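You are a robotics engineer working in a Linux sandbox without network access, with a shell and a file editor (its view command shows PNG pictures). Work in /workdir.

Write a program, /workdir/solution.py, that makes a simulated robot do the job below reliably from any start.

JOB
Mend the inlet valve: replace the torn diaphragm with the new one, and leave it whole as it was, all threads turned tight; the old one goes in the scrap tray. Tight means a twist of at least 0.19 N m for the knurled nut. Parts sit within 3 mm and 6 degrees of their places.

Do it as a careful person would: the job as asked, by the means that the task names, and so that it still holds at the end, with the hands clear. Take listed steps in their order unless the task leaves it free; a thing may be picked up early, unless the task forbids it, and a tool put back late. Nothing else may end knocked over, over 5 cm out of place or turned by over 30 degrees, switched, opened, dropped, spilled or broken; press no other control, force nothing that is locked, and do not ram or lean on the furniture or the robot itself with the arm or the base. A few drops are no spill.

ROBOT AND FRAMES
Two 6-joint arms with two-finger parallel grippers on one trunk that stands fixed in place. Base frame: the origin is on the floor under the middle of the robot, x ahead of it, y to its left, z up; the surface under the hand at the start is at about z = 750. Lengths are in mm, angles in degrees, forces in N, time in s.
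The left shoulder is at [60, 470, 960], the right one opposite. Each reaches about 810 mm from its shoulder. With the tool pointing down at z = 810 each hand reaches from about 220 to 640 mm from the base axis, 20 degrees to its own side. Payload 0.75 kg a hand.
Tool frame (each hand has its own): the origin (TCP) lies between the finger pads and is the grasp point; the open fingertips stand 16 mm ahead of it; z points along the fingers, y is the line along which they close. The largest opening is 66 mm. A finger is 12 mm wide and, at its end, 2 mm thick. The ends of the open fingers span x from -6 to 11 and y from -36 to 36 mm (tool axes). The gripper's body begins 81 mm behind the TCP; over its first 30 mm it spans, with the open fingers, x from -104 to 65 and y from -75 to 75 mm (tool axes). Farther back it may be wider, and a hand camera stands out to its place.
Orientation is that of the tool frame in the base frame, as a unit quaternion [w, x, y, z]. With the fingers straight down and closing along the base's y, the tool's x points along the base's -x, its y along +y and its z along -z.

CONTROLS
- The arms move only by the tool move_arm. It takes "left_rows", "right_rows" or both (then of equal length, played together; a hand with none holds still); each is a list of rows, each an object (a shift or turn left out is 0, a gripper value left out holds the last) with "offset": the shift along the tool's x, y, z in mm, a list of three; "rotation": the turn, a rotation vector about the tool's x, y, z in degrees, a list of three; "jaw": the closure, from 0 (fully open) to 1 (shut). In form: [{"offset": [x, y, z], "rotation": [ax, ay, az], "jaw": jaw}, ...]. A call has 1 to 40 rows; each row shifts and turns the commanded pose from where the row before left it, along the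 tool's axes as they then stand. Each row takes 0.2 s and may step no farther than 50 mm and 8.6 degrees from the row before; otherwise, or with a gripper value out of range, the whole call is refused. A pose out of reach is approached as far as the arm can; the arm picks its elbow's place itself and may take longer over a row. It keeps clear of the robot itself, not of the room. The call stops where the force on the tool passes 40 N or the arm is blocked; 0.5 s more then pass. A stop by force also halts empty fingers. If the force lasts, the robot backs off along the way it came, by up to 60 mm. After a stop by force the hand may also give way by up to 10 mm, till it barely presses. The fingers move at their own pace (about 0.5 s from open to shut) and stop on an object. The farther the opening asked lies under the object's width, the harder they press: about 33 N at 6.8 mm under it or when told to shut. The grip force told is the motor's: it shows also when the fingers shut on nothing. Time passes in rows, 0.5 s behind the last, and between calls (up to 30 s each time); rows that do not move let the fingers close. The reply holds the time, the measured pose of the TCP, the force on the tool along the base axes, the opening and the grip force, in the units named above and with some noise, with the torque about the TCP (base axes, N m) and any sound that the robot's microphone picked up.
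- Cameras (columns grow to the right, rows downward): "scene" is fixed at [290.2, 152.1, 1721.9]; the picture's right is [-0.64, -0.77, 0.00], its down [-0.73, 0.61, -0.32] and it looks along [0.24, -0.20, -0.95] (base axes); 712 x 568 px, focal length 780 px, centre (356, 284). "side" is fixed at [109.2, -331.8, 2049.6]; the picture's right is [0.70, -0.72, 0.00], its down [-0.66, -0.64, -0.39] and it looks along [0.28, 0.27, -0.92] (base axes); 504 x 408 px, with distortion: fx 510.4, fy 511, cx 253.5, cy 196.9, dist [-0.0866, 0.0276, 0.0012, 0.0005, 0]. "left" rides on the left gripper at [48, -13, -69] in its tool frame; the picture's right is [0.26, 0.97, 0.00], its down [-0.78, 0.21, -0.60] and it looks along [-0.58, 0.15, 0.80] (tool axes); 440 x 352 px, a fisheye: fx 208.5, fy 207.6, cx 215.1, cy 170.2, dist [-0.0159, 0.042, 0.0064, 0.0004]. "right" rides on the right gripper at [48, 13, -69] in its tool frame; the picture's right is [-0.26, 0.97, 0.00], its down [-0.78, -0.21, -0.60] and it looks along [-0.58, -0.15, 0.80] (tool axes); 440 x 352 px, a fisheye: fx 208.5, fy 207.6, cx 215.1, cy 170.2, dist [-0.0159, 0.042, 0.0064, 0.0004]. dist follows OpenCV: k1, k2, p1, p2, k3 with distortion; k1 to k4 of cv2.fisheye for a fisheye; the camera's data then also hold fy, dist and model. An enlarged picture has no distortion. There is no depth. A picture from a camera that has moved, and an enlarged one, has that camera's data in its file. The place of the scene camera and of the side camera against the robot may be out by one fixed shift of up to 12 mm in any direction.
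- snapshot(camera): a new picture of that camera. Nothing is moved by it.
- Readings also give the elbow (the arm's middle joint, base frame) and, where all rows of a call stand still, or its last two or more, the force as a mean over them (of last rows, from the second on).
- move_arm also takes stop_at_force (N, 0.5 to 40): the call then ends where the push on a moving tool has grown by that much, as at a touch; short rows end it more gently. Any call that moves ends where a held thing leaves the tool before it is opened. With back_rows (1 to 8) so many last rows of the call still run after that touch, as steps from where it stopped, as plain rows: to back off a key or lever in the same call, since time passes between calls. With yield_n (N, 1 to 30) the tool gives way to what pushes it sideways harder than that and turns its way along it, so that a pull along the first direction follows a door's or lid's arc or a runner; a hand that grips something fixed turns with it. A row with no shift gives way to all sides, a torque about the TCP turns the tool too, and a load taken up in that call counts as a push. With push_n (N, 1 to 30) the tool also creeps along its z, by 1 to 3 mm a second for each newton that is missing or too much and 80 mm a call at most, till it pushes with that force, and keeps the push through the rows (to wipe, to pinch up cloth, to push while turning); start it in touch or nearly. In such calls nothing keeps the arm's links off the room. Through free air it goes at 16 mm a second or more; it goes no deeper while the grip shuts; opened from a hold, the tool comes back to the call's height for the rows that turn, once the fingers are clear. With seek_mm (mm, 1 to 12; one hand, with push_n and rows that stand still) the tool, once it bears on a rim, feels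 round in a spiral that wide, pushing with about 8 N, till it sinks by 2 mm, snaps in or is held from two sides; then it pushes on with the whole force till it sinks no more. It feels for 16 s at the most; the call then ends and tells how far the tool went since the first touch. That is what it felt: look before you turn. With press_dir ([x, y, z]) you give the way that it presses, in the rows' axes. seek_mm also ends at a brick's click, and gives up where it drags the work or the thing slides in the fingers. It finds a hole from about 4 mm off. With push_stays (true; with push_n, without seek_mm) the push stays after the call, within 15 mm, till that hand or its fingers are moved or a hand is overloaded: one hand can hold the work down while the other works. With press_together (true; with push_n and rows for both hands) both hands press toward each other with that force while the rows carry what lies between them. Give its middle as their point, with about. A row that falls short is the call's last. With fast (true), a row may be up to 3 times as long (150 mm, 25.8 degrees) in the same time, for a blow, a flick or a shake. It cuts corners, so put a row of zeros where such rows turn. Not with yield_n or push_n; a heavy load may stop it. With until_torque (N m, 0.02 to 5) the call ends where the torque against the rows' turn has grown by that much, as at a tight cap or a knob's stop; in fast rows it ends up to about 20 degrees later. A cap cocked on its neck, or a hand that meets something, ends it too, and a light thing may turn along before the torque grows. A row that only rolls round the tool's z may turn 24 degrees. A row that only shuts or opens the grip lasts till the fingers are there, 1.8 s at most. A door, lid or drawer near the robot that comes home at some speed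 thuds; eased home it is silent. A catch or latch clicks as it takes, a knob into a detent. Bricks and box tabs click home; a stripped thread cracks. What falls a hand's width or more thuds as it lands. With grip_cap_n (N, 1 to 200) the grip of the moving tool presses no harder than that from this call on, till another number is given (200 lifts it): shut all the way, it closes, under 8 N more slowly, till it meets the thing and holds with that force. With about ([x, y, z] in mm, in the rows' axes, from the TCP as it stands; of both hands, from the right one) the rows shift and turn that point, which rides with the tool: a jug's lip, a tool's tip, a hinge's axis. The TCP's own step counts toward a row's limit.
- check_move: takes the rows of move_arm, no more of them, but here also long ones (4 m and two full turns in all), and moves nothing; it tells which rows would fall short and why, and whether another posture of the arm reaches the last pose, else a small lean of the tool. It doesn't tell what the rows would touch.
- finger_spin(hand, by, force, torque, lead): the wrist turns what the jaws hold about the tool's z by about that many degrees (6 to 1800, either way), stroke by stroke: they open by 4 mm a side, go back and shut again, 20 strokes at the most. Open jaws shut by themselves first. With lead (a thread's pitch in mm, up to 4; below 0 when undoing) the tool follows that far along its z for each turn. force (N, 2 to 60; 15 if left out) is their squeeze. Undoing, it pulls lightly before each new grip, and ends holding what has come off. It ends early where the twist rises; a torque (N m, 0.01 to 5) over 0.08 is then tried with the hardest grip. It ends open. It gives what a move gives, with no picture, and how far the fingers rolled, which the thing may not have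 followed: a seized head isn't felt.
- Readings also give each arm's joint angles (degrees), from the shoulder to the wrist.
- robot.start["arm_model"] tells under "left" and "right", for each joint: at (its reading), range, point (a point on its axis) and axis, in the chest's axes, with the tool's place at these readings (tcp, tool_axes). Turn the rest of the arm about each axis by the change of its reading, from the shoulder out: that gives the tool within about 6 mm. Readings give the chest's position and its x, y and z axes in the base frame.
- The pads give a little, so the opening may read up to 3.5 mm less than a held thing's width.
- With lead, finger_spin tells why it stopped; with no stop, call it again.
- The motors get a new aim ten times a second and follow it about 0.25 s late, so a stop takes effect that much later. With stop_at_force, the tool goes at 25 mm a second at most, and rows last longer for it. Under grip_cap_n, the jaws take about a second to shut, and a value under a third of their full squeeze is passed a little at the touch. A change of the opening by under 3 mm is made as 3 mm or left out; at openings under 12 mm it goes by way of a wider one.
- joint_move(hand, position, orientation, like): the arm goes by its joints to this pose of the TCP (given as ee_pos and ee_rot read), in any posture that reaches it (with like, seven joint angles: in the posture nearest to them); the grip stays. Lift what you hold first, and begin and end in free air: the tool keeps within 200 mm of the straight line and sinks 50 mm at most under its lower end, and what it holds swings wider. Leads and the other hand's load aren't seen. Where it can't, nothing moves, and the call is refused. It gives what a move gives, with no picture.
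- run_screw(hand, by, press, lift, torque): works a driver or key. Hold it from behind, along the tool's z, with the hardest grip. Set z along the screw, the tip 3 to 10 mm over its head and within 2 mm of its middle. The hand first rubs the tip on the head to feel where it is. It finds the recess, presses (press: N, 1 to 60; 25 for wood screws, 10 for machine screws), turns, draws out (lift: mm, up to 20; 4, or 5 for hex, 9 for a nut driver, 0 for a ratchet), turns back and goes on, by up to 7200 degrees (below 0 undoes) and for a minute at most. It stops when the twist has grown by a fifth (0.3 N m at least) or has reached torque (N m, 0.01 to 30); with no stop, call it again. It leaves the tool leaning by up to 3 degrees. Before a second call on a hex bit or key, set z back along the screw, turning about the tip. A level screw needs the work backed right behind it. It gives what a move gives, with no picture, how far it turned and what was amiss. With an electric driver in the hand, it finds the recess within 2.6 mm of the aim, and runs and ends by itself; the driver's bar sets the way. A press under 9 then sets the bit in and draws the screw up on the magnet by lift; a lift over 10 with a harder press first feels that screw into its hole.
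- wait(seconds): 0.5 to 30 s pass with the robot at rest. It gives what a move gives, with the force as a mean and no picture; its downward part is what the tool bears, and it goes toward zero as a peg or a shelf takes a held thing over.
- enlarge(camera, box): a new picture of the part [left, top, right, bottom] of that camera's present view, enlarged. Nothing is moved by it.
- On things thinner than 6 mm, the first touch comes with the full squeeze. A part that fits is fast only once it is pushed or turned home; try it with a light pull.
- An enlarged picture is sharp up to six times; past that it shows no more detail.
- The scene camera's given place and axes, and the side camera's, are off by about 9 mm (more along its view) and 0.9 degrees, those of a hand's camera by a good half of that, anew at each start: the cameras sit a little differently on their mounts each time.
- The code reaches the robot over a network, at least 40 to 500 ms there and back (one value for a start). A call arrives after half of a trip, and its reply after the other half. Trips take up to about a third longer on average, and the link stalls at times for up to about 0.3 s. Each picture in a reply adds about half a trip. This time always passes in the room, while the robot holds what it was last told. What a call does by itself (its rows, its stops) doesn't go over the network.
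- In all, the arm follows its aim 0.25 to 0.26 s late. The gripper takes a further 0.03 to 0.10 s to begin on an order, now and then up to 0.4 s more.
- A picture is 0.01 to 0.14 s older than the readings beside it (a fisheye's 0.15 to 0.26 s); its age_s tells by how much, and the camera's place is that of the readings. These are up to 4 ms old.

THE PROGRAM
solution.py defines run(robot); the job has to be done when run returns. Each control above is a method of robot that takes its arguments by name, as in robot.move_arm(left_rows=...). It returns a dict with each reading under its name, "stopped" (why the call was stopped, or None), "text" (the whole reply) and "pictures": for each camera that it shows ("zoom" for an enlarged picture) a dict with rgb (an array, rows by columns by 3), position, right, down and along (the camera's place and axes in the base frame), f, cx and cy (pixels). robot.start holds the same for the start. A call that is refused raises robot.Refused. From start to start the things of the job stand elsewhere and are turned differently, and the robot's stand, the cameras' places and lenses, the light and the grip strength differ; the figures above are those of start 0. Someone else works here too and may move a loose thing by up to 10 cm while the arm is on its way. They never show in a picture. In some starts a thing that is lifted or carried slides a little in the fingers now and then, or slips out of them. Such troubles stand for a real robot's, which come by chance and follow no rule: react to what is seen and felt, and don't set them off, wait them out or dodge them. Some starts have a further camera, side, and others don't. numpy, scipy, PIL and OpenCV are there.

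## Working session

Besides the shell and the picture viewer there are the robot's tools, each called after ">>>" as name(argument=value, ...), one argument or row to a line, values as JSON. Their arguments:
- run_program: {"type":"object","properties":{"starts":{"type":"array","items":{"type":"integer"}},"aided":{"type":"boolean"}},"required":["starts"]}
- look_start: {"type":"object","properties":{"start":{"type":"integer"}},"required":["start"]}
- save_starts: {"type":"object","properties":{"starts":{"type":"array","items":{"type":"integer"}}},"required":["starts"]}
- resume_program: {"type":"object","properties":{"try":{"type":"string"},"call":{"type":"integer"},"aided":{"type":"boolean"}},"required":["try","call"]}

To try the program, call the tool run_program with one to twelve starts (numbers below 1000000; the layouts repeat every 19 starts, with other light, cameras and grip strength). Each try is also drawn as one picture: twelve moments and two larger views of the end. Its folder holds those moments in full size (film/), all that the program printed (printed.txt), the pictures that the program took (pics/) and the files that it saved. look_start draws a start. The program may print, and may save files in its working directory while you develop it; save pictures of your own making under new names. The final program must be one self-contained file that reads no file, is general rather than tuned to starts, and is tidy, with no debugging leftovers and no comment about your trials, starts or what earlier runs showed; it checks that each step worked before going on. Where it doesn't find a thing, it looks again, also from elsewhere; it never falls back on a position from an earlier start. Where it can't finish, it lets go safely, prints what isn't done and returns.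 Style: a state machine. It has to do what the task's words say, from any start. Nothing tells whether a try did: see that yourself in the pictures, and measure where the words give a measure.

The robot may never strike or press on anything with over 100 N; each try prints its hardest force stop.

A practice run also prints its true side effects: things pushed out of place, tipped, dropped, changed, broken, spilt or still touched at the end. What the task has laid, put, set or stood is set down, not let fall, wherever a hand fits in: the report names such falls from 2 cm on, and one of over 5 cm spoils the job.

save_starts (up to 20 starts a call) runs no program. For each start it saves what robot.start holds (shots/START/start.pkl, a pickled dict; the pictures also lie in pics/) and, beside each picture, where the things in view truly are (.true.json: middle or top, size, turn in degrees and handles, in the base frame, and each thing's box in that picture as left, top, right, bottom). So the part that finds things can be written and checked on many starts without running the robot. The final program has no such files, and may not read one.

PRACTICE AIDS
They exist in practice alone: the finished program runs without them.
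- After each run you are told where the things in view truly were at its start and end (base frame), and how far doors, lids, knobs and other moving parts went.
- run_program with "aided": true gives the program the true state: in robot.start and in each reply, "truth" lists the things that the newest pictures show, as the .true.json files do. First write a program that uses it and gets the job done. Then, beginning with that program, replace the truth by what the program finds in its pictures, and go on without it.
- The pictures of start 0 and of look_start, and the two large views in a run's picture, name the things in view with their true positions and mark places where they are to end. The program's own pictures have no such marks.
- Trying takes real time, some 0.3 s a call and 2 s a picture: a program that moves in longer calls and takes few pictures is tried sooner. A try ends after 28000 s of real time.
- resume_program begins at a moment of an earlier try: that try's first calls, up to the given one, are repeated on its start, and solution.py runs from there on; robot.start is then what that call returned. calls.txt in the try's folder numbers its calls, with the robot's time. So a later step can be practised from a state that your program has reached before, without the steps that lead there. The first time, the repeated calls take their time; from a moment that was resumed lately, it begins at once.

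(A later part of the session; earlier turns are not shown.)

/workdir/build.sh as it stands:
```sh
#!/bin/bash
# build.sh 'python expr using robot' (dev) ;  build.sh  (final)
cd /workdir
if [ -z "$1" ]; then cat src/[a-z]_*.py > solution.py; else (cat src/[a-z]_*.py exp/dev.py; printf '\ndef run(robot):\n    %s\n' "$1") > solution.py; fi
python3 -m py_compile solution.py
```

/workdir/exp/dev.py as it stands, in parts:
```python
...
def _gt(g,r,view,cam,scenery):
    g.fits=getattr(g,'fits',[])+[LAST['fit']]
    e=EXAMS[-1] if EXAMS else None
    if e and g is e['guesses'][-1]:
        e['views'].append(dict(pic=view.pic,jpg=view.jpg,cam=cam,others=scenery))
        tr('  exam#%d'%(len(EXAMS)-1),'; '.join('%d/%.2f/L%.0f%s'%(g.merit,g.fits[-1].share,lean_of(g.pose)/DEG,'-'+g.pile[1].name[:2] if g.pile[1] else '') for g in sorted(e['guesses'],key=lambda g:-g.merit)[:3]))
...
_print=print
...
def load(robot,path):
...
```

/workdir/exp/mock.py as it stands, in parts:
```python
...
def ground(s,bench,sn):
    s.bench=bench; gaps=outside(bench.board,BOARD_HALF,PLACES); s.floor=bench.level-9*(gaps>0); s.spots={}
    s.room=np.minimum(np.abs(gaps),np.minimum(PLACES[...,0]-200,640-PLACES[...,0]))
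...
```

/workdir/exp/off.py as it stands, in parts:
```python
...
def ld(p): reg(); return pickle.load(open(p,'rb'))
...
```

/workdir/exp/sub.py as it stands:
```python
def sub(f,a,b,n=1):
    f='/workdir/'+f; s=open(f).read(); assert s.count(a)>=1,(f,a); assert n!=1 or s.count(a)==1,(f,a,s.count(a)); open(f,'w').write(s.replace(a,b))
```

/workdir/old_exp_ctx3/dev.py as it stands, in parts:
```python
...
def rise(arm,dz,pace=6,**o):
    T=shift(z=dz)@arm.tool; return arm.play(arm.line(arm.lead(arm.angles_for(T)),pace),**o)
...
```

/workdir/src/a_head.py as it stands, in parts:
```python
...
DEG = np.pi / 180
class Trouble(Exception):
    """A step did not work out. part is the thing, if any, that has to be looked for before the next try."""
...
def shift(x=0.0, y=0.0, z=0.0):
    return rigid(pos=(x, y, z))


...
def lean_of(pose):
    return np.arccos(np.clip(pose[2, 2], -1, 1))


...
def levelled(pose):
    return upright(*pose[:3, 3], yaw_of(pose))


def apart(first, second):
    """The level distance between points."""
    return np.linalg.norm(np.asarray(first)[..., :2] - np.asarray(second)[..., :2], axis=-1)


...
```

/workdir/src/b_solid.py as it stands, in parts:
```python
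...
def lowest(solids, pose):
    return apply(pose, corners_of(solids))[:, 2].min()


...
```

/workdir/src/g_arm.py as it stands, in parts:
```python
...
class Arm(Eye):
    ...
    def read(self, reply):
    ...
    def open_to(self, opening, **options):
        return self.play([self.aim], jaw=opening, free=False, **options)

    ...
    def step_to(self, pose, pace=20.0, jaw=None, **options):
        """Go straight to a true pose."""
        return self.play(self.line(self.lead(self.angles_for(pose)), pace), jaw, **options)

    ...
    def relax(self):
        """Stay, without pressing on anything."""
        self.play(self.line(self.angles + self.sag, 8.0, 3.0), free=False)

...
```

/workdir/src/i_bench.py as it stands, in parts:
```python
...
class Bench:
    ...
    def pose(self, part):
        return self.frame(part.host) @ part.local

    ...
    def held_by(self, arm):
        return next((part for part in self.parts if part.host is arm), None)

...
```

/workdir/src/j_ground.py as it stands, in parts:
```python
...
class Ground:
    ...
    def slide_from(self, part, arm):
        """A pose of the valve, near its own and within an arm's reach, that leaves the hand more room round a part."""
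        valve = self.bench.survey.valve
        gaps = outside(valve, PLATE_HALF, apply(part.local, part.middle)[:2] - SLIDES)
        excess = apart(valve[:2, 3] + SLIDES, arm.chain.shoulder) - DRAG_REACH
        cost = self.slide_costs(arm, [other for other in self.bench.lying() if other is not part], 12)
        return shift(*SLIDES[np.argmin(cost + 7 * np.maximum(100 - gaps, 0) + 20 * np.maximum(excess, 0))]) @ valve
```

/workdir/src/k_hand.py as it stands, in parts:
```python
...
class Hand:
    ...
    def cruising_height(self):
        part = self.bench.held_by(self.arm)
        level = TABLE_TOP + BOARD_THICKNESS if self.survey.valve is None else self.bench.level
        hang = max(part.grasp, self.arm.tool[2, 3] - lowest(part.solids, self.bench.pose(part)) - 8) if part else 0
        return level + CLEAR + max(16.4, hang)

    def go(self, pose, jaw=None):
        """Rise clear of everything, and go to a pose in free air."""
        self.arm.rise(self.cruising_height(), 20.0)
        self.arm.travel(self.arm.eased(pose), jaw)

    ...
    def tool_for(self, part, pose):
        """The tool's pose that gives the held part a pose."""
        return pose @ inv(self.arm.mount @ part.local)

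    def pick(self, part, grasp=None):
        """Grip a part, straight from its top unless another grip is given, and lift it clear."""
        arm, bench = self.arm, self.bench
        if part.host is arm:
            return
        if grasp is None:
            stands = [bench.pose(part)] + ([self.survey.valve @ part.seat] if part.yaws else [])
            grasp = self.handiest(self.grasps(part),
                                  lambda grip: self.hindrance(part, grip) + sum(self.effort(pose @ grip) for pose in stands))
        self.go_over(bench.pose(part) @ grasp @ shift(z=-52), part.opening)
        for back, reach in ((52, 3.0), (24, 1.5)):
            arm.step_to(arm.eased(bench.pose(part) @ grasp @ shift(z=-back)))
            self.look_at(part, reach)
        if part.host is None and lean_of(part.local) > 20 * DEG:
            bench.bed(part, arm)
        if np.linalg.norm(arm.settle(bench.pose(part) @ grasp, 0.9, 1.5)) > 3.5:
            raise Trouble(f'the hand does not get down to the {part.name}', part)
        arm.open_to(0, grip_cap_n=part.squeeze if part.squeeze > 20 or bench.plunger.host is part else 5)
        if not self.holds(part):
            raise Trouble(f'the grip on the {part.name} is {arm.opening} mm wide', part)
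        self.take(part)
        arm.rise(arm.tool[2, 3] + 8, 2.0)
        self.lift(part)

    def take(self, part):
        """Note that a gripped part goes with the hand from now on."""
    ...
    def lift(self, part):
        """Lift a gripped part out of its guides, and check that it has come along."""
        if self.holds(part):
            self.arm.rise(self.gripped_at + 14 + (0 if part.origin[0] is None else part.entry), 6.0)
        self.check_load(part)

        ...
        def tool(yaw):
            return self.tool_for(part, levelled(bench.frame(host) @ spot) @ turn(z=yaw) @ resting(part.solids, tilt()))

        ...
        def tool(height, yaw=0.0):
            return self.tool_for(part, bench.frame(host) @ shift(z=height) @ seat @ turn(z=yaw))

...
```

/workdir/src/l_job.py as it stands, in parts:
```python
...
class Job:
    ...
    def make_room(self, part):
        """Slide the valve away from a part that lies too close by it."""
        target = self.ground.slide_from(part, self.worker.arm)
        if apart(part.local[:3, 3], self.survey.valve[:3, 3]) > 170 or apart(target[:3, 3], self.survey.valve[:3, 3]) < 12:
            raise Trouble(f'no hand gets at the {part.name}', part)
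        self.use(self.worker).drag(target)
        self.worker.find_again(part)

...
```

```bash
cd /workdir; awk '$1>=405 && $1<=470' runs/075_start120/trace.txt | cut -c1-190 | head -50; echo ======; awk '$1>=495' runs/075_start115/trace.txt | grep -v "shove\|settle\|see#" | cut -c1-170 | head -50
```

```text
 405 PRINT DRILL yoke [-3. -2.]
 406   jaw 43.0 43.0
 408   jaw 0 0.0
 408 PRINT strip: dropped
 408 === STATE recover t 672
 410   jaw 26 26.0
 415   see#87 r valve 0.96 n263 [ 0.1  0.1  0.4  0.1 -0.2 -0. ]
 415 EXAMINE right yoke t 680
 419   exam#3 173/1.00/L14; 165/0.98/L12; 165/0.99/L11
 422   exam#3 303/0.82/L14; 301/0.83/L14; 299/0.83/L14
 425   exam#3 524/0.95/L15; 522/0.95/L15; 520/0.95/L15
 425   refined 524 -> 524 [ 483. -146.  865.] lean 15 yaw 102
 425   sits False [  -0.    -3.3   11.3  -22.6    1.7 -173.9]
 425 FOUND yoke [ 483. -146.  865.] lean 15 yaw 102 on valve 524 0.98
 425 === STATE strip t 698
 425 PICK right yoke t 698
 429   see#88 r valve 0.75 n312 [ 0.  -0.2  0.1 -0.1 -0.2 -0. ]
 431   see#89 r valve 0.77 n280 [ 0.1 -0.2 -0.2 -0.1 -0.1  0. ]
 432   settle [-0.3  0.1 -0.4]
 433   jaw 0 29.0
 436   see#90 r yoke@hand 0.83 n184 [-0.6 -0.4 -0.9 -0.4 -2.8  0.3]
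 436   spot yoke [ 488. -344.  760.]
 436 SET_DOWN right yoke t 715
 439   STOP stopped in row 3 (right hand): the force on the tool passed its limit at 40 N (the readings are from
 439 PRINT strip: the right arm was stopped on its way: stopped in row 3 (right hand): the force on the tool passed its limit at 40 N (the readings are from after the stop); the commanded po
 439 === STATE recover t 719
 439   spot yoke [ 488. -344.  760.]
 439 SET_DOWN right yoke t 719
 440   STOP stopped in row 5 (right hand): the force on the tool passed its limit at 40 N (the readings are from
 442   STOP stopped in row 12 (right hand): the force on the tool passed its limit at 40 N (the readings are fro
 442 PRINT recover: the right arm was stopped on its way: stopped in row 12 (right hand): the force on the tool passed its limit at 40 N (the readings are from after the stop); the commanded
 442 === STATE recover t 725
 442   spot yoke [ 488. -344.  760.]
 442 SET_DOWN right yoke t 725
 443   STOP stopped in row 5 (right hand): the force on the tool passed its limit at 40 N (the readings are from
 447   see#91 r yoke@hand 0.45 n120 [-0.9  0.8 -0.8  0.  -0.1 -0.4]
 447   see#92 r yoke@hand 0.89 n212 [-1.1  0.3 -5.7 -0.  -6.9  0. ]
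 448   settle [-1.3 -0.9 -1.2]
 450   sink left 6.6 [1.3 0.6] F 17.9
 452   jaw 46 46.0
 454   see#93 r yoke 0.75 n170 [-2.5  1.4 -1.4 -0.3  1.1 -1.1]
 459   see#94 r valve 0.19 n73 [ 2.5 -2.9  2.6 -1.4 -0.7 -1.6]
 460   see#95 r valve 0.11 n31 [ 3.7  0.1  2.6 -0.6 -1.5 11.4]
 461   see#96 r valve 0.04 n9 [-15.1   6.3   5.2  -1.4  -2.3   4.9]
 462   see#97 r valve 0.07 n14 [-12.6  -2.8   5.    1.1  -2.7   8.7]
 463   see#98 r valve 0.00 n1 [ 0.1  0.   0.  -0.  -0.   0. ]
 463   see#99 r valve 0.01 n5 [19.7 -5.6 -0.1  0.   0.  -3. ]
 467   see#100 r valve 0.15 n45 [-0.8  1.1 -0.4 -0.5  1.2  1.1]
 468   see#101 r valve 0.77 n265 [  8.   -3.6   0.5  -1.1  -0.9 -12.1]
 469   see#102 r valve 0.08 n24 [ -8.7  -6.1   3.8   1.   -3.6 -10. ]
======
 495 PRINT DRILL yoke [-6.  7.]
 496   SOUND heard: thud
 496   jaw 42.8 42.8
 498   jaw 0 0.0
 498 PRINT strip: dropped
 498 === STATE recover t 906
 500   jaw 26 26.0
 505 EXAMINE right yoke t 914
 509   exam#4 0/0.00/L0; -9/0.26/L0; -10/0.13/L0
 513   exam#5 59/0.93/L7; 8/0.40/L0; -40/0.23/L0
 516   exam#5 162/0.96/L1; -66/0.38/L0; -92/0.29/L0
 516   refined 162 -> 238 [ 475. -144.  772.] lean 2 yaw -63
 516 FOUND yoke [ 475. -144.  772.] lean 2 yaw -63 on None 238 0.96
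 516 === STATE strip t 934
 516   pinch right inf False
 516   pinch left inf False
 516 DRAG [ 440. -170.  759.] [ 415. -200.  759.]
 526   jaw 0 55.9
 541   jaw 66.0 65.9
 544   dragged [-0.5  1.5  0.5 -0.   0.   2.4]
 544 EXAMINE right yoke t 978
 549   exam#6 190/0.95/L0
 552   exam#6 350/0.86/L1
 555   exam#6 441/0.73/L1
 555   refined 441 -> 441 [ 452. -169.  772.] lean 1 yaw -61
 555 FOUND yoke [ 452. -169.  772.] lean 1 yaw -61 on None 441 0.91
 555   pinch right inf False
 555   pinch left inf False
 555 DRAG [ 416. -199.  760.] [ 536. -104.  760.]
 566   jaw 0 55.9
 610   jaw 66.0 65.9
 613   dragged [ 1.8 -4.3  0.3  0.   0.  -1.6]
 613 EXAMINE right yoke t 1072
 623 PRINT strip: the yoke has not stayed where it was
 623 === STATE recover t 1092
 625   jaw 66.0 65.9
 639   tumbled yoke [36. 31. 19.] L6; [36. 30. 17.] L150; [33. 22. 42.] L150
 639   tumbled yoke [23. -4. 64.] L40; [ 11. -20.  67.] L31; [22.  8. 58.] L130
 639   tumbled yoke [-23.  -4.  56.] L65; [-23.  -4.  56.] L55; [-22.  -4.  55.] L61
 639 PRINT CRASH IndexError('list index out of range') _gt:2725 < g:2681 < examine_valve:1784 < trail:2577 < locate:2549 < recover:2601 < step:2608 < drive:2763
```

```bash
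cd /workdir && awk '$1>=430 && $1<=655' runs/075_start170/trace.txt | grep -v "shove\|settle\|see#\|exam#\|tumbled" | cut -c1-150 | head -60; for s in 114 117; do grep "FOUND yoke" runs/075_start$s/trace.txt | head -4; done
```

```text
 433 PRINT DRILL yoke [15. -6.]
 434   jaw 42.9 42.8
 436   jaw 0 0.0
 436 PRINT strip: dropped
 436 === STATE recover t 692
 438   jaw 26 26.0
 443 EXAMINE right yoke t 700
 453   refined 220 -> 220 [ 392. -127.  763.] lean 23 yaw -66
 453 FOUND yoke [ 392. -127.  763.] lean 23 yaw -66 on None 220 0.82
 453 === STATE strip t 718
 453   pinch right inf False
 453 DRAG [432. -67. 759.] [472. -37. 759.]
 465   jaw 0 55.9
 485   jaw 66.0 66.0
 488   dragged [ 1.1 -0.6  0.3  0.  -0.  -2.6]
 488 EXAMINE right yoke t 759
 499   refined 492 -> 492 [ 390. -126.  758.] lean 0 yaw -66
 499 FOUND yoke [ 390. -126.  758.] lean 0 yaw -66 on None 492 0.88
 499   pinch right 3.6 lean 6 slant 6
 499   spot yoke [ 432. -424.  750.]
 499 PICK right yoke t 779
 508   jaw 0 29.1
 511 SET_DOWN right yoke t 799
 519   sink left 1.3 [1.7 0.2] F 6.9
 520   sink left 3.6 [1.8 0.2] F 12.0
 522   jaw 46 46.1
 524 PRINT fetched yoke
 524 DRAG [472. -38. 759.] [437. -73. 759.]
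 538   jaw 0 55.9
 557   jaw 66.0 66.0
 560   dragged [ 1.  -2.3 -0.1 -0.   0.  10.7]
 560 PICK right yoke t 859
 569   jaw 0 28.9
 575 PRINT DRILL yoke [-44.  14.]
 576   jaw 42.9 42.8
 578   jaw 0 0.0
 578 PRINT strip: dropped
 578 === STATE recover t 888
 580   jaw 26 26.0
 594 EXAMINE right yoke t 912
 603   refined 500 -> 500 [442.  12. 767.] lean 30 yaw -32
 603   refined 224 -> 478 [445.  18. 774.] lean 135 yaw -32
 603 FOUND yoke [442.  12. 767.] lean 30 yaw -32 on None 500 0.86
 603 === STATE strip t 943
 603   pinch right inf False
 603 DRAG [436. -74. 759.] [ 396. -129.  759.]
 614   jaw 0 55.9
 637   jaw 66.0 66.0
 640   dragged [-1.4  1.6  0.2 -0.   0.   4.9]
 640 EXAMINE right yoke t 987
 651   refined 465 -> 465 [442.  12. 759.] lean 19 yaw -32
 651 FOUND yoke [442.  12. 759.] lean 19 yaw -32 on None 465 0.80
 651   pinch right inf False
 651 PRINT strip: no hand gets at the yoke
 651 === STATE recover t 1006
 653   jaw 66.0 66.0
 394 FOUND yoke [ 629. -218.  759.] lean 0 yaw 179 on None 503 0.89
 481 FOUND yoke [ 720. -227.  750.] lean 0 yaw -107 on None 669 0.95
 507 FOUND yoke [ 719. -227.  751.] lean 0 yaw -107 on None 626 0.95
 533 FOUND yoke [ 720. -226.  751.] lean 0 yaw -107 on None 629 0.95
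 426 FOUND yoke [ 649. -230.  748.] lean 2 yaw -91 on None 517 0.86
 453 FOUND yoke [ 649. -230.  748.] lean 1 yaw -91 on None 492 0.84
 479 FOUND yoke [ 649. -230.  748.] lean 1 yaw -91 on None 428 0.89
```

```bash
cd /workdir && cat exp/lg.py; python3 exp/lg.py 075_start120 432 445; sed -n 433,446p runs/075_start120/calls.txt | cut -c1-160; ls runs/075_start120/pics | grep -E "^0?4(1|2|3)" | tr '\n' ' '; cat exp/pics.py
```

```text
import sys
exec(open('/workdir/exp/off.py').read())
run,a,b=sys.argv[1],int(sys.argv[2]),int(sys.argv[3])
L=ld(f'/workdir/runs/{run}/log.pkl'); prev=None
f=lambda v:' '.join('%5.2f'%x for x in np.degrees(v))
for nm,q0,a0,q,aim,F,M,n,known,call in L:
    if a<=call<=b: _print(call,'n%2d'%n,'k%d'%known,'drift',f((q0-prev)[:3]),'| went',f((q-q0)[:3]),'| lead',f((aim-q)[:5]),'e%d'%np.degrees(q[2]))
    prev=q
432 n 4 k1 drift  0.01  0.02  0.04 | went  0.56  2.28  1.14 | lead  0.18 -0.23 -0.32  0.23 -0.04 e73
433 n 1 k1 drift  0.00  0.00  0.00 | went -0.01  0.00  0.06 | lead  0.18 -0.23 -0.38  0.21  0.03 e73
434 n13 k1 drift  0.00  0.00  0.00 | went  0.02 -0.05 -0.82 | lead  0.06 -2.28 -0.50  0.02 -0.14 e73
435 n 5 k1 drift  0.00  0.00  0.00 | went  0.08 -0.11 -1.03 | lead -0.02 -3.79 -2.35  0.39  0.63 e72
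437 n 2 k1 drift  0.03  0.02 -0.09 | went -0.03 -0.11 -3.51 | lead -0.02 -5.37 -2.37  0.65  0.48 e68
439 n17 k0 drift -0.01 -0.05 -0.28 | went -0.74  0.63  1.30 | lead  0.00  0.00  0.00  0.00  0.00 e69
440 n 5 k0 drift  0.00  0.00  0.00 | went  0.58  0.98 -1.73 | lead  0.00  0.00  0.00  0.00  0.00 e67
442 n17 k0 drift -0.31  0.48  0.35 | went -8.70 -8.48 13.78 | lead  0.00  0.00  0.00  0.00  0.00 e81
443 n 5 k0 drift  0.00  0.00  0.00 | went  1.91  0.70 -2.10 | lead  0.00  0.00  0.00  0.00  0.00 e79
445 n 8 k1 drift  0.06  0.59  0.29 | went -8.62 -13.49  9.16 | lead -0.19 -1.93 -0.03  0.04 -0.19 e89
433 710.5 s move_arm
434 713.8 s move_arm
435 715.4 s move_arm
436 715.9 s enlarge
437 717.2 s move_arm
438 718.0 s joint_move
439 719.3 s move_arm
440 721.1 s move_arm
441 722.0 s joint_move
442 725.0 s move_arm
443 726.8 s move_arm
444 727.7 s joint_move
445 730.2 s move_arm
446 732.5 s move_arm
043_zoom.json 043_zoom.png 414_zoom.json 414_zoom.png 416_zoom.json 416_zoom.png 422_zoom.json 422_zoom.png 427_zoom.json 427_zoom.png 435_zoom.json 435_zoom.png import sys,glob,cv2,numpy as np
run,scale,cols=sys.argv[1],float(sys.argv[2]),int(sys.argv[3]); ims=[]
for n in sys.argv[4:]:
    f=glob.glob(f'/workdir/runs/{run}/pics/{int(n):03d}_*.png')[0]; im=cv2.resize(cv2.imread(f),None,fx=scale,fy=scale,interpolation=cv2.INTER_AREA); cv2.putText(im,n,(3,14),0,.5,(0,255,0),1); ims.append(im)
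h=max(i.shape[0] for i in ims); w=max(i.shape[1] for i in ims); o=np.zeros((-(-len(ims)//cols)*h,cols*w,3),np.uint8)
for k,i in enumerate(ims): o[k//cols*h:k//cols*h+i.shape[0],k%cols*w:k%cols*w+i.shape[1]]=i
cv2.imwrite('/tmp/o.png',o)
```

```bash
cd /workdir && cat > /tmp/lag.py <<'EOF'
exec(open('/workdir/exp/off.py').read())
class R: start={}; Refused=Exception
A=[]
for d in sorted(glob.glob('/workdir/runs/06[248]_*')+glob.glob('/workdir/runs/07[45]_*')):
    job=load(R,sorted(glob.glob(d+'/s0*.pkl'))[0]); ch={h.arm.name:h.arm.chain for h in job.hands}
    for nm,q0,a0,q,aim,F,M,n,known,call in ld(d+'/log.pkl'):
        c=ch[nm]; za,z0=c.pose(aim)[2,3],c.pose(a0)[2,3]
        if za>z0+3 and known: A.append((za-c.pose(q)[2,3],F[2],d[14:],call,za-z0,np.degrees(q[2])))
A.sort(); _print(len(A),np.percentile([a[0] for a in A],[50,90,99,99.9]).round(1))
for a in A[-22:]: _print('%.1f F%.0f'%a[:2],a[2],a[3],'up %.0f e%.0f'%a[4:])
EOF
python3 /tmp/lag.py; grep -h "FOUND yoke" runs/075_*/trace.txt | awk '{print}' | cut -c1-80 | grep -E " 8[0-9][0-9]\.\]"; grep -n "def levelled" -A3 src/*.py
```

```text
9401 [19.5 26.3 31.1 37.9]
35.9 F-6 062_start155 71 up 5 e48
36.0 F-6 062_start153 229 up 13 e56
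36.1 F-6 068_start106 1007 up 9 e49
36.4 F-7 068_start100 1272 up 12 e48
36.5 F-21 062_start153 275 up 11 e67
36.6 F-7 064_start160 65 up 15 e37
36.7 F-6 068_start100 926 up 10 e50
36.7 F-7 075_start117 62 up 9 e46
36.8 F-7 075_start122 76 up 4 e41
37.2 F-7 062_start155 60 up 9 e47
37.2 F-6 068_start106 1234 up 3 e46
37.8 F-8 074_start118 276 up 136 e38
37.9 F-7 074_start117 61 up 9 e46
38.0 F-7 068_start107 571 up 15 e49
38.2 F-8 074_start118 274 up 13 e44
38.3 F-7 068_start100 560 up 15 e39
38.4 F-6 064_start160 60 up 7 e51
38.6 F-8 068_start103 64 up 9 e51
39.0 F-7 074_start122 74 up 9 e41
48.5 F-24 075_start120 435 up 29 e72
53.4 F-24 068_start107 362 up 39 e57
63.3 F-29 075_start120 437 up 33 e68
 455 FOUND yoke [ 422. -139.  834.] lean 54 yaw -55 on None 594 0.91
 365 FOUND yoke [ 444. -123.  833.] lean 54 yaw -62 on None 636 0.95
 425 FOUND yoke [ 483. -146.  865.] lean 15 yaw 102 on valve 524 0.98
 406 FOUND yoke [ 552. -189.  834.] lean 54 yaw -118 on None 486 0.91
 568 FOUND yoke [ 511. -246.  835.] lean 55 yaw -126 on None 641 0.95
src/a_head.py:81:def levelled(pose):
src/a_head.py-82-    return upright(*pose[:3, 3], yaw_of(pose))
src/a_head.py-83-
src/a_head.py-84-
```

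```bash
cd /workdir && awk '$1>=340 && $1<=372' runs/068_start107/trace.txt | cut -c1-130 | grep -v "exam#"; python3 exp/lg.py 068_start107 360 366; cat >> /tmp/lag.py <<'EOF'
_print('strong pulls:'); 
B=[a for a in A if a[1]<-13]; _print(len(B))
for a in B[-25:]: _print('%.1f F%.0f'%a[:2],a[2],a[3],'up %.0f e%.0f'%a[4:])
EOF
python3 /tmp/lag.py | sed -n '/strong/,$p'
```

```text
 340 EXAMINE right knurled nut t 637
 350   refined 94 -> 94 [ 469. -121.  863.] lean 1 yaw -2
 350 FOUND knurled nut [ 469. -121.  863.] lean 1 yaw -2 on None 94 0.86
 350 === STATE take_off_nuts t 660
 350   pinch right 0.2 lean 0 slant 1
 350   pinch left 8.4 lean 39 slant 38
 350   spot knurled nut [ 364. -340.  752.]
 350 PICK right knurled nut t 660
 354   see#53 r knurled nut 0.89 n72 [-0.2  0.1  0.1  0.1 -0.   0. ]
 356   see#54 r knurled nut 0.84 n83 [-0.2 -0.4  0.4 -0.1 -0.  -0. ]
 357   settle [ 0.   0.1 -0.1]
 358   jaw 0 23.8
 361   see#55 r knurled nut@hand 0.56 n78 [-0.1 -0.3 -0.3 -0.   0.1  0. ]
 361   see#56 r knurled nut@hand 0.50 n70 [ 0.2 -0.3 -0.4  0.1 -0.1 -0. ]
 361   see#57 r knurled nut@hand 0.52 n72 [ 0.2 -0.3 -0.3  0.  -0.1 -0. ]
 361 SET_DOWN right knurled nut t 681
 363   STOP stopped (right hand): the held thing left the tool; the commanded pose is now the measured one
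 365 PRINT DRILL knurled nut [ 383. -334.  918.]
 365 PRINT take_off_nuts: something has slipped out of the right hand
 365 === STATE recover t 688
 367   jaw 26 26.0
 372   see#58 r valve 0.82 n406 [ 0.7  1.1  0.3  0.  -0.3 -2.4]
360 n 2 k1 drift  0.00  0.00  0.00 | went  0.23 -0.04 -0.37 | lead -0.27 -2.45 -2.36 -0.00  0.77 e60
362 n 2 k1 drift -0.01  0.02 -0.00 | went  0.15  0.06 -4.01 | lead -0.26 -3.96 -3.24 -0.09  1.37 e56
366 n 4 k0 drift -17.19 -39.67 55.71 | went -0.31 -2.84 -1.34 | lead  0.24  0.11 -0.91 -0.15 -0.03 e110
strong pulls:
7
25.7 F-15 068_start107 359 up 22 e61
28.1 F-14 062_start153 274 up 10 e67
34.9 F-19 068_start107 360 up 12 e61
36.5 F-21 062_start153 275 up 11 e67
48.5 F-24 075_start120 435 up 29 e72
53.4 F-24 068_start107 362 up 39 e57
63.3 F-29 075_start120 437 up 33 e68
```

```bash
cd /workdir && cat > /tmp/ed.py <<'EOF'
exec(open('/workdir/exp/sub.py').read())
sub('src/k_hand.py', '''    def go(self, pose, jaw=None):
        """Rise clear of everything, and go to a pose in free air."""
        self.arm.rise(self.cruising_height(), 20.0)
''', '''    def hoist(self, height, pace):
        """Rise to a height, but let go of a load that holds the hand back."""
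        arm, part = self.arm, self.bench.held_by(self.arm)
        arm.rise(height, pace)
        if part and arm.tool[2, 3] < height - 9 and arm.force[2] < -17:
            arm.relax()
            arm.open_to(part.opening)
            raise Trouble(f'the {part.name} is caught on something', part)

    def go(self, pose, jaw=None):
        """Rise clear of everything, and go to a pose in free air."""
        self.hoist(self.cruising_height(), 20.0)
''')
sub('src/k_hand.py', "            self.arm.rise(self.gripped_at + 14 +", "            self.hoist(self.gripped_at + 14 +")
sub('src/k_hand.py', """        self.take(part)
        arm.rise(arm.tool[2, 3] + 8, 2.0)
""", """        cocked = 0 if part.host is None or part.seated else lean_of(bench.pose(part))
        self.take(part)
        if 5 * DEG < cocked < 30 * DEG:   # it would bind in its guides
            arm.step_to(self.tool_for(part, shift(z=part.radius * np.sin(cocked)) @ levelled(bench.pose(part))), 2.0, free=False)
        arm.rise(arm.tool[2, 3] + 8, 2.0)
""")
sub('src/l_job.py', '''        """Slide the valve away from a part that lies too close by it."""
        target = self.ground.slide_from(part, self.worker.arm)
        if apart(part.local[:3, 3], self.survey.valve[:3, 3]) > 170 or apart(target[:3, 3], self.survey.valve[:3, 3]) < 12:
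''', '''        """Slide the valve away from a part that lies too close by it, unless the part would ride along."""
        here, target = self.survey.valve[:3, 3], self.ground.slide_from(part, self.worker.arm)
        beside = apart(part.local[:3, 3], here) < 170 and lowest(part.solids, part.local) < self.bench.level + 8
        if not beside or apart(target[:3, 3], here) < 12:
''')
sub('exp/dev.py', "    if e and g is e['guesses'][-1]:", "    if e and e['guesses'] and g is e['guesses'][-1]:")
EOF
python3 /tmp/ed.py; awk 'length>130{print FILENAME": "FNR}' src/*.py; grep -n "seated" src/*.py | cut -c1-150; ls runs/075_start120/s04*; ./build.sh "drive(load(robot,'/workdir/runs/075_start120/s0425_strip.pkl'),'check_spring')"
```

```text
src/i_bench.py:22:        self.seated = True                          # only then does it count as a piece of its host's model
src/i_bench.py:36:        return self.host is host and self.seated
src/i_bench.py:42:        self.seated = (np.hypot(*miss[:2, 3]) < 3.2 and abs(miss[2, 3] - height) < 2.6 and lean_of(miss) < 5.5 * DEG
src/i_bench.py:44:        if self.seated:
src/i_bench.py:46:        return self.seated
src/i_bench.py:172:        for rider in (part for part in riders if part.seated):
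src/i_bench.py:288:        part.lost, part.losses, part.seated = True, part.losses + 1, False
src/k_hand.py:352:        cocked = 0 if part.host is None or part.seated else lean_of(bench.pose(part))
src/k_hand.py:457:        part.seated = False
src/k_hand.py:504:        nut.host, nut.local, nut.seated = self.survey, nut.seat @ shift(z=np.clip(height, 0, THREAD)), True
src/k_hand.py:585:            coil.seated = False
src/k_hand.py:587:            coil.local, coil.seated = coil.seat @ turn(z=yaw_of(coil.local)), True
runs/075_start120/s0408_recover.pkl
runs/075_start120/s0425_strip.pkl
runs/075_start120/s0439_recover.pkl
runs/075_start120/s0442_recover.pkl
runs/075_start120/s0470_strip.pkl
```

>>> resume_program(
  try="075_start120",
  call=425,
  aided=true,
)

```text
start 120: the program ran to its end; ended at 804 s after 77 calls; force stops 0; side effects: none; picture: runs/076_start120/film.png
truly, at the start (base frame, mm): inlet valve body middle [491.0, -140.0, 816.0], turned -83.0 degrees; new diaphragm middle [421.0, -267.0, 770.0], turned -145.0 degrees; valve bonnet middle [491.0, -140.0, 832.0], turned -83.0 degrees; spacer ring middle [491.0, -140.0, 819.0], turned -83.0 degrees; solenoid coil middle [480.0, -141.0, 839.0], turned -83.0 degrees; yoke plate middle [491.0, -140.0, 857.0], turned -83.0 degrees; coil plug middle [456.0, -144.0, 842.0], turned -83.0 degrees; knurled nut middle [486.0, -102.0, 869.0], turned -83.0 degrees; knurled nut middle [496.0, -178.0, 869.0], turned -83.0 degrees; inlet scrap top [463.0, 113.0, 763.0], turned -96.0 degrees; scrap tray middle [463.0, 113.0, 770.0], turned -96.0 degrees; inlet valve parts board middle [498.0, -107.0, 754.0], turned -96.0 degrees
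truly, at the end (base frame, mm): inlet valve body middle [490.0, -139.0, 816.0], turned -82.0 degrees; new diaphragm middle [421.0, -267.0, 770.0], turned -145.0 degrees; plunger middle [490.0, -139.0, 819.0], turned -82.0 degrees; return spring middle [490.0, -139.0, 835.0], turned -82.0 degrees; valve bonnet middle [292.0, -126.0, 781.0], turned -119.0 degrees; spacer ring middle [291.0, -125.0, 768.0], turned -119.0 degrees; solenoid coil middle [294.0, -232.0, 765.0], turned -89.0 degrees; yoke plate middle [495.0, -338.0, 763.0], turned 31.0 degrees; coil plug middle [270.0, -233.0, 768.0], turned -89.0 degrees; knurled nut middle [400.0, -363.0, 766.0], turned 10.0 degrees; knurled nut middle [454.0, -465.0, 757.0], turned -24.0 degrees; torn diaphragm middle [490.0, -139.0, 800.0], turned -82.0 degrees; inlet scrap top [463.0, 113.0, 763.0], turned -96.0 degrees; inlet valve parts board middle [499.0, -107.0, 754.0], turned -96.0 degrees; scrap tray middle [463.0, 113.0, 770.0], turned -96.0 degrees; green shorts middle [702.0, 429.0, 781.0], its own corners (two of the hem, then the upper outer ends) [[742.0, 475.0, 751.0], [636.0, 456.0, 751.0], [624.0, 444.0, 784.0], [699.0, 534.0, 752.0]], the middle of its top edge [622.0, 394.0, 807.0], 22% lying open
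```

```bash
cd /workdir && ./build.sh "drive(begin(robot))" && python3 exp/mock.py 3 | tail -2; ./build.sh && python3 exp/unused.py; python3 -m py_compile solution.py && cp solution.py final_077.py && rm -rf old_src_077 && cp -r src old_src_077; wc -l solution.py; grep -n -i "open(\|pickle\|truth\|debug\|trial run\|start [0-9]" solution.py; sed -n 1,30p solution.py
```

```text
The valve is mended, its nuts took 0.35 and 0.35 N m, and the torn diaphragm lies in the scrap tray. @744
mock 3 t 1102 calls 744
unused local note_pose picture
2666 lines; longest 130
['    def is_open(self, place):', '        return [patch.mean(0) for patch in patches if len(patch) > 5 and self.is_open(patch.mean(0))]', '                if len(places) < most and self.ground.is_open(place) and all(apart(place, other) > 30 for other in places):']
2666 solution.py
1528:    def is_open(self, place):
1548:        return [patch.mean(0) for patch in patches if len(patch) > 5 and self.is_open(patch.mean(0))]
2552:                if len(places) < most and self.ground.is_open(place) and all(apart(place, other) > 30 for other in places):
"""Mend the inlet valve: strip it, swap the diaphragm, build it up again and tighten the nuts.

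The arms are soft and their readings are off by millimetres and degrees, so every grasp and every
fit is steered by the hand's camera: small 3-D models of the parts are fitted to the edges in its
pictures. Lengths are in mm; angles are in radians unless a name or a call says degrees.
"""
import copy
import itertools
import time

import cv2
import numpy as np
from scipy.spatial.transform import Rotation

DEG = np.pi / 180


class Trouble(Exception):
    """A step did not work out. part is the thing, if any, that has to be looked for before the next try."""

    def __init__(self, message, part=None):
        super().__init__(message)
        self.part = part


# ---------------------------------------------------------------- poses (4 x 4 matrices)

def rigid(rot=None, pos=None):
    pose = np.eye(4)
    if rot is not None:
```

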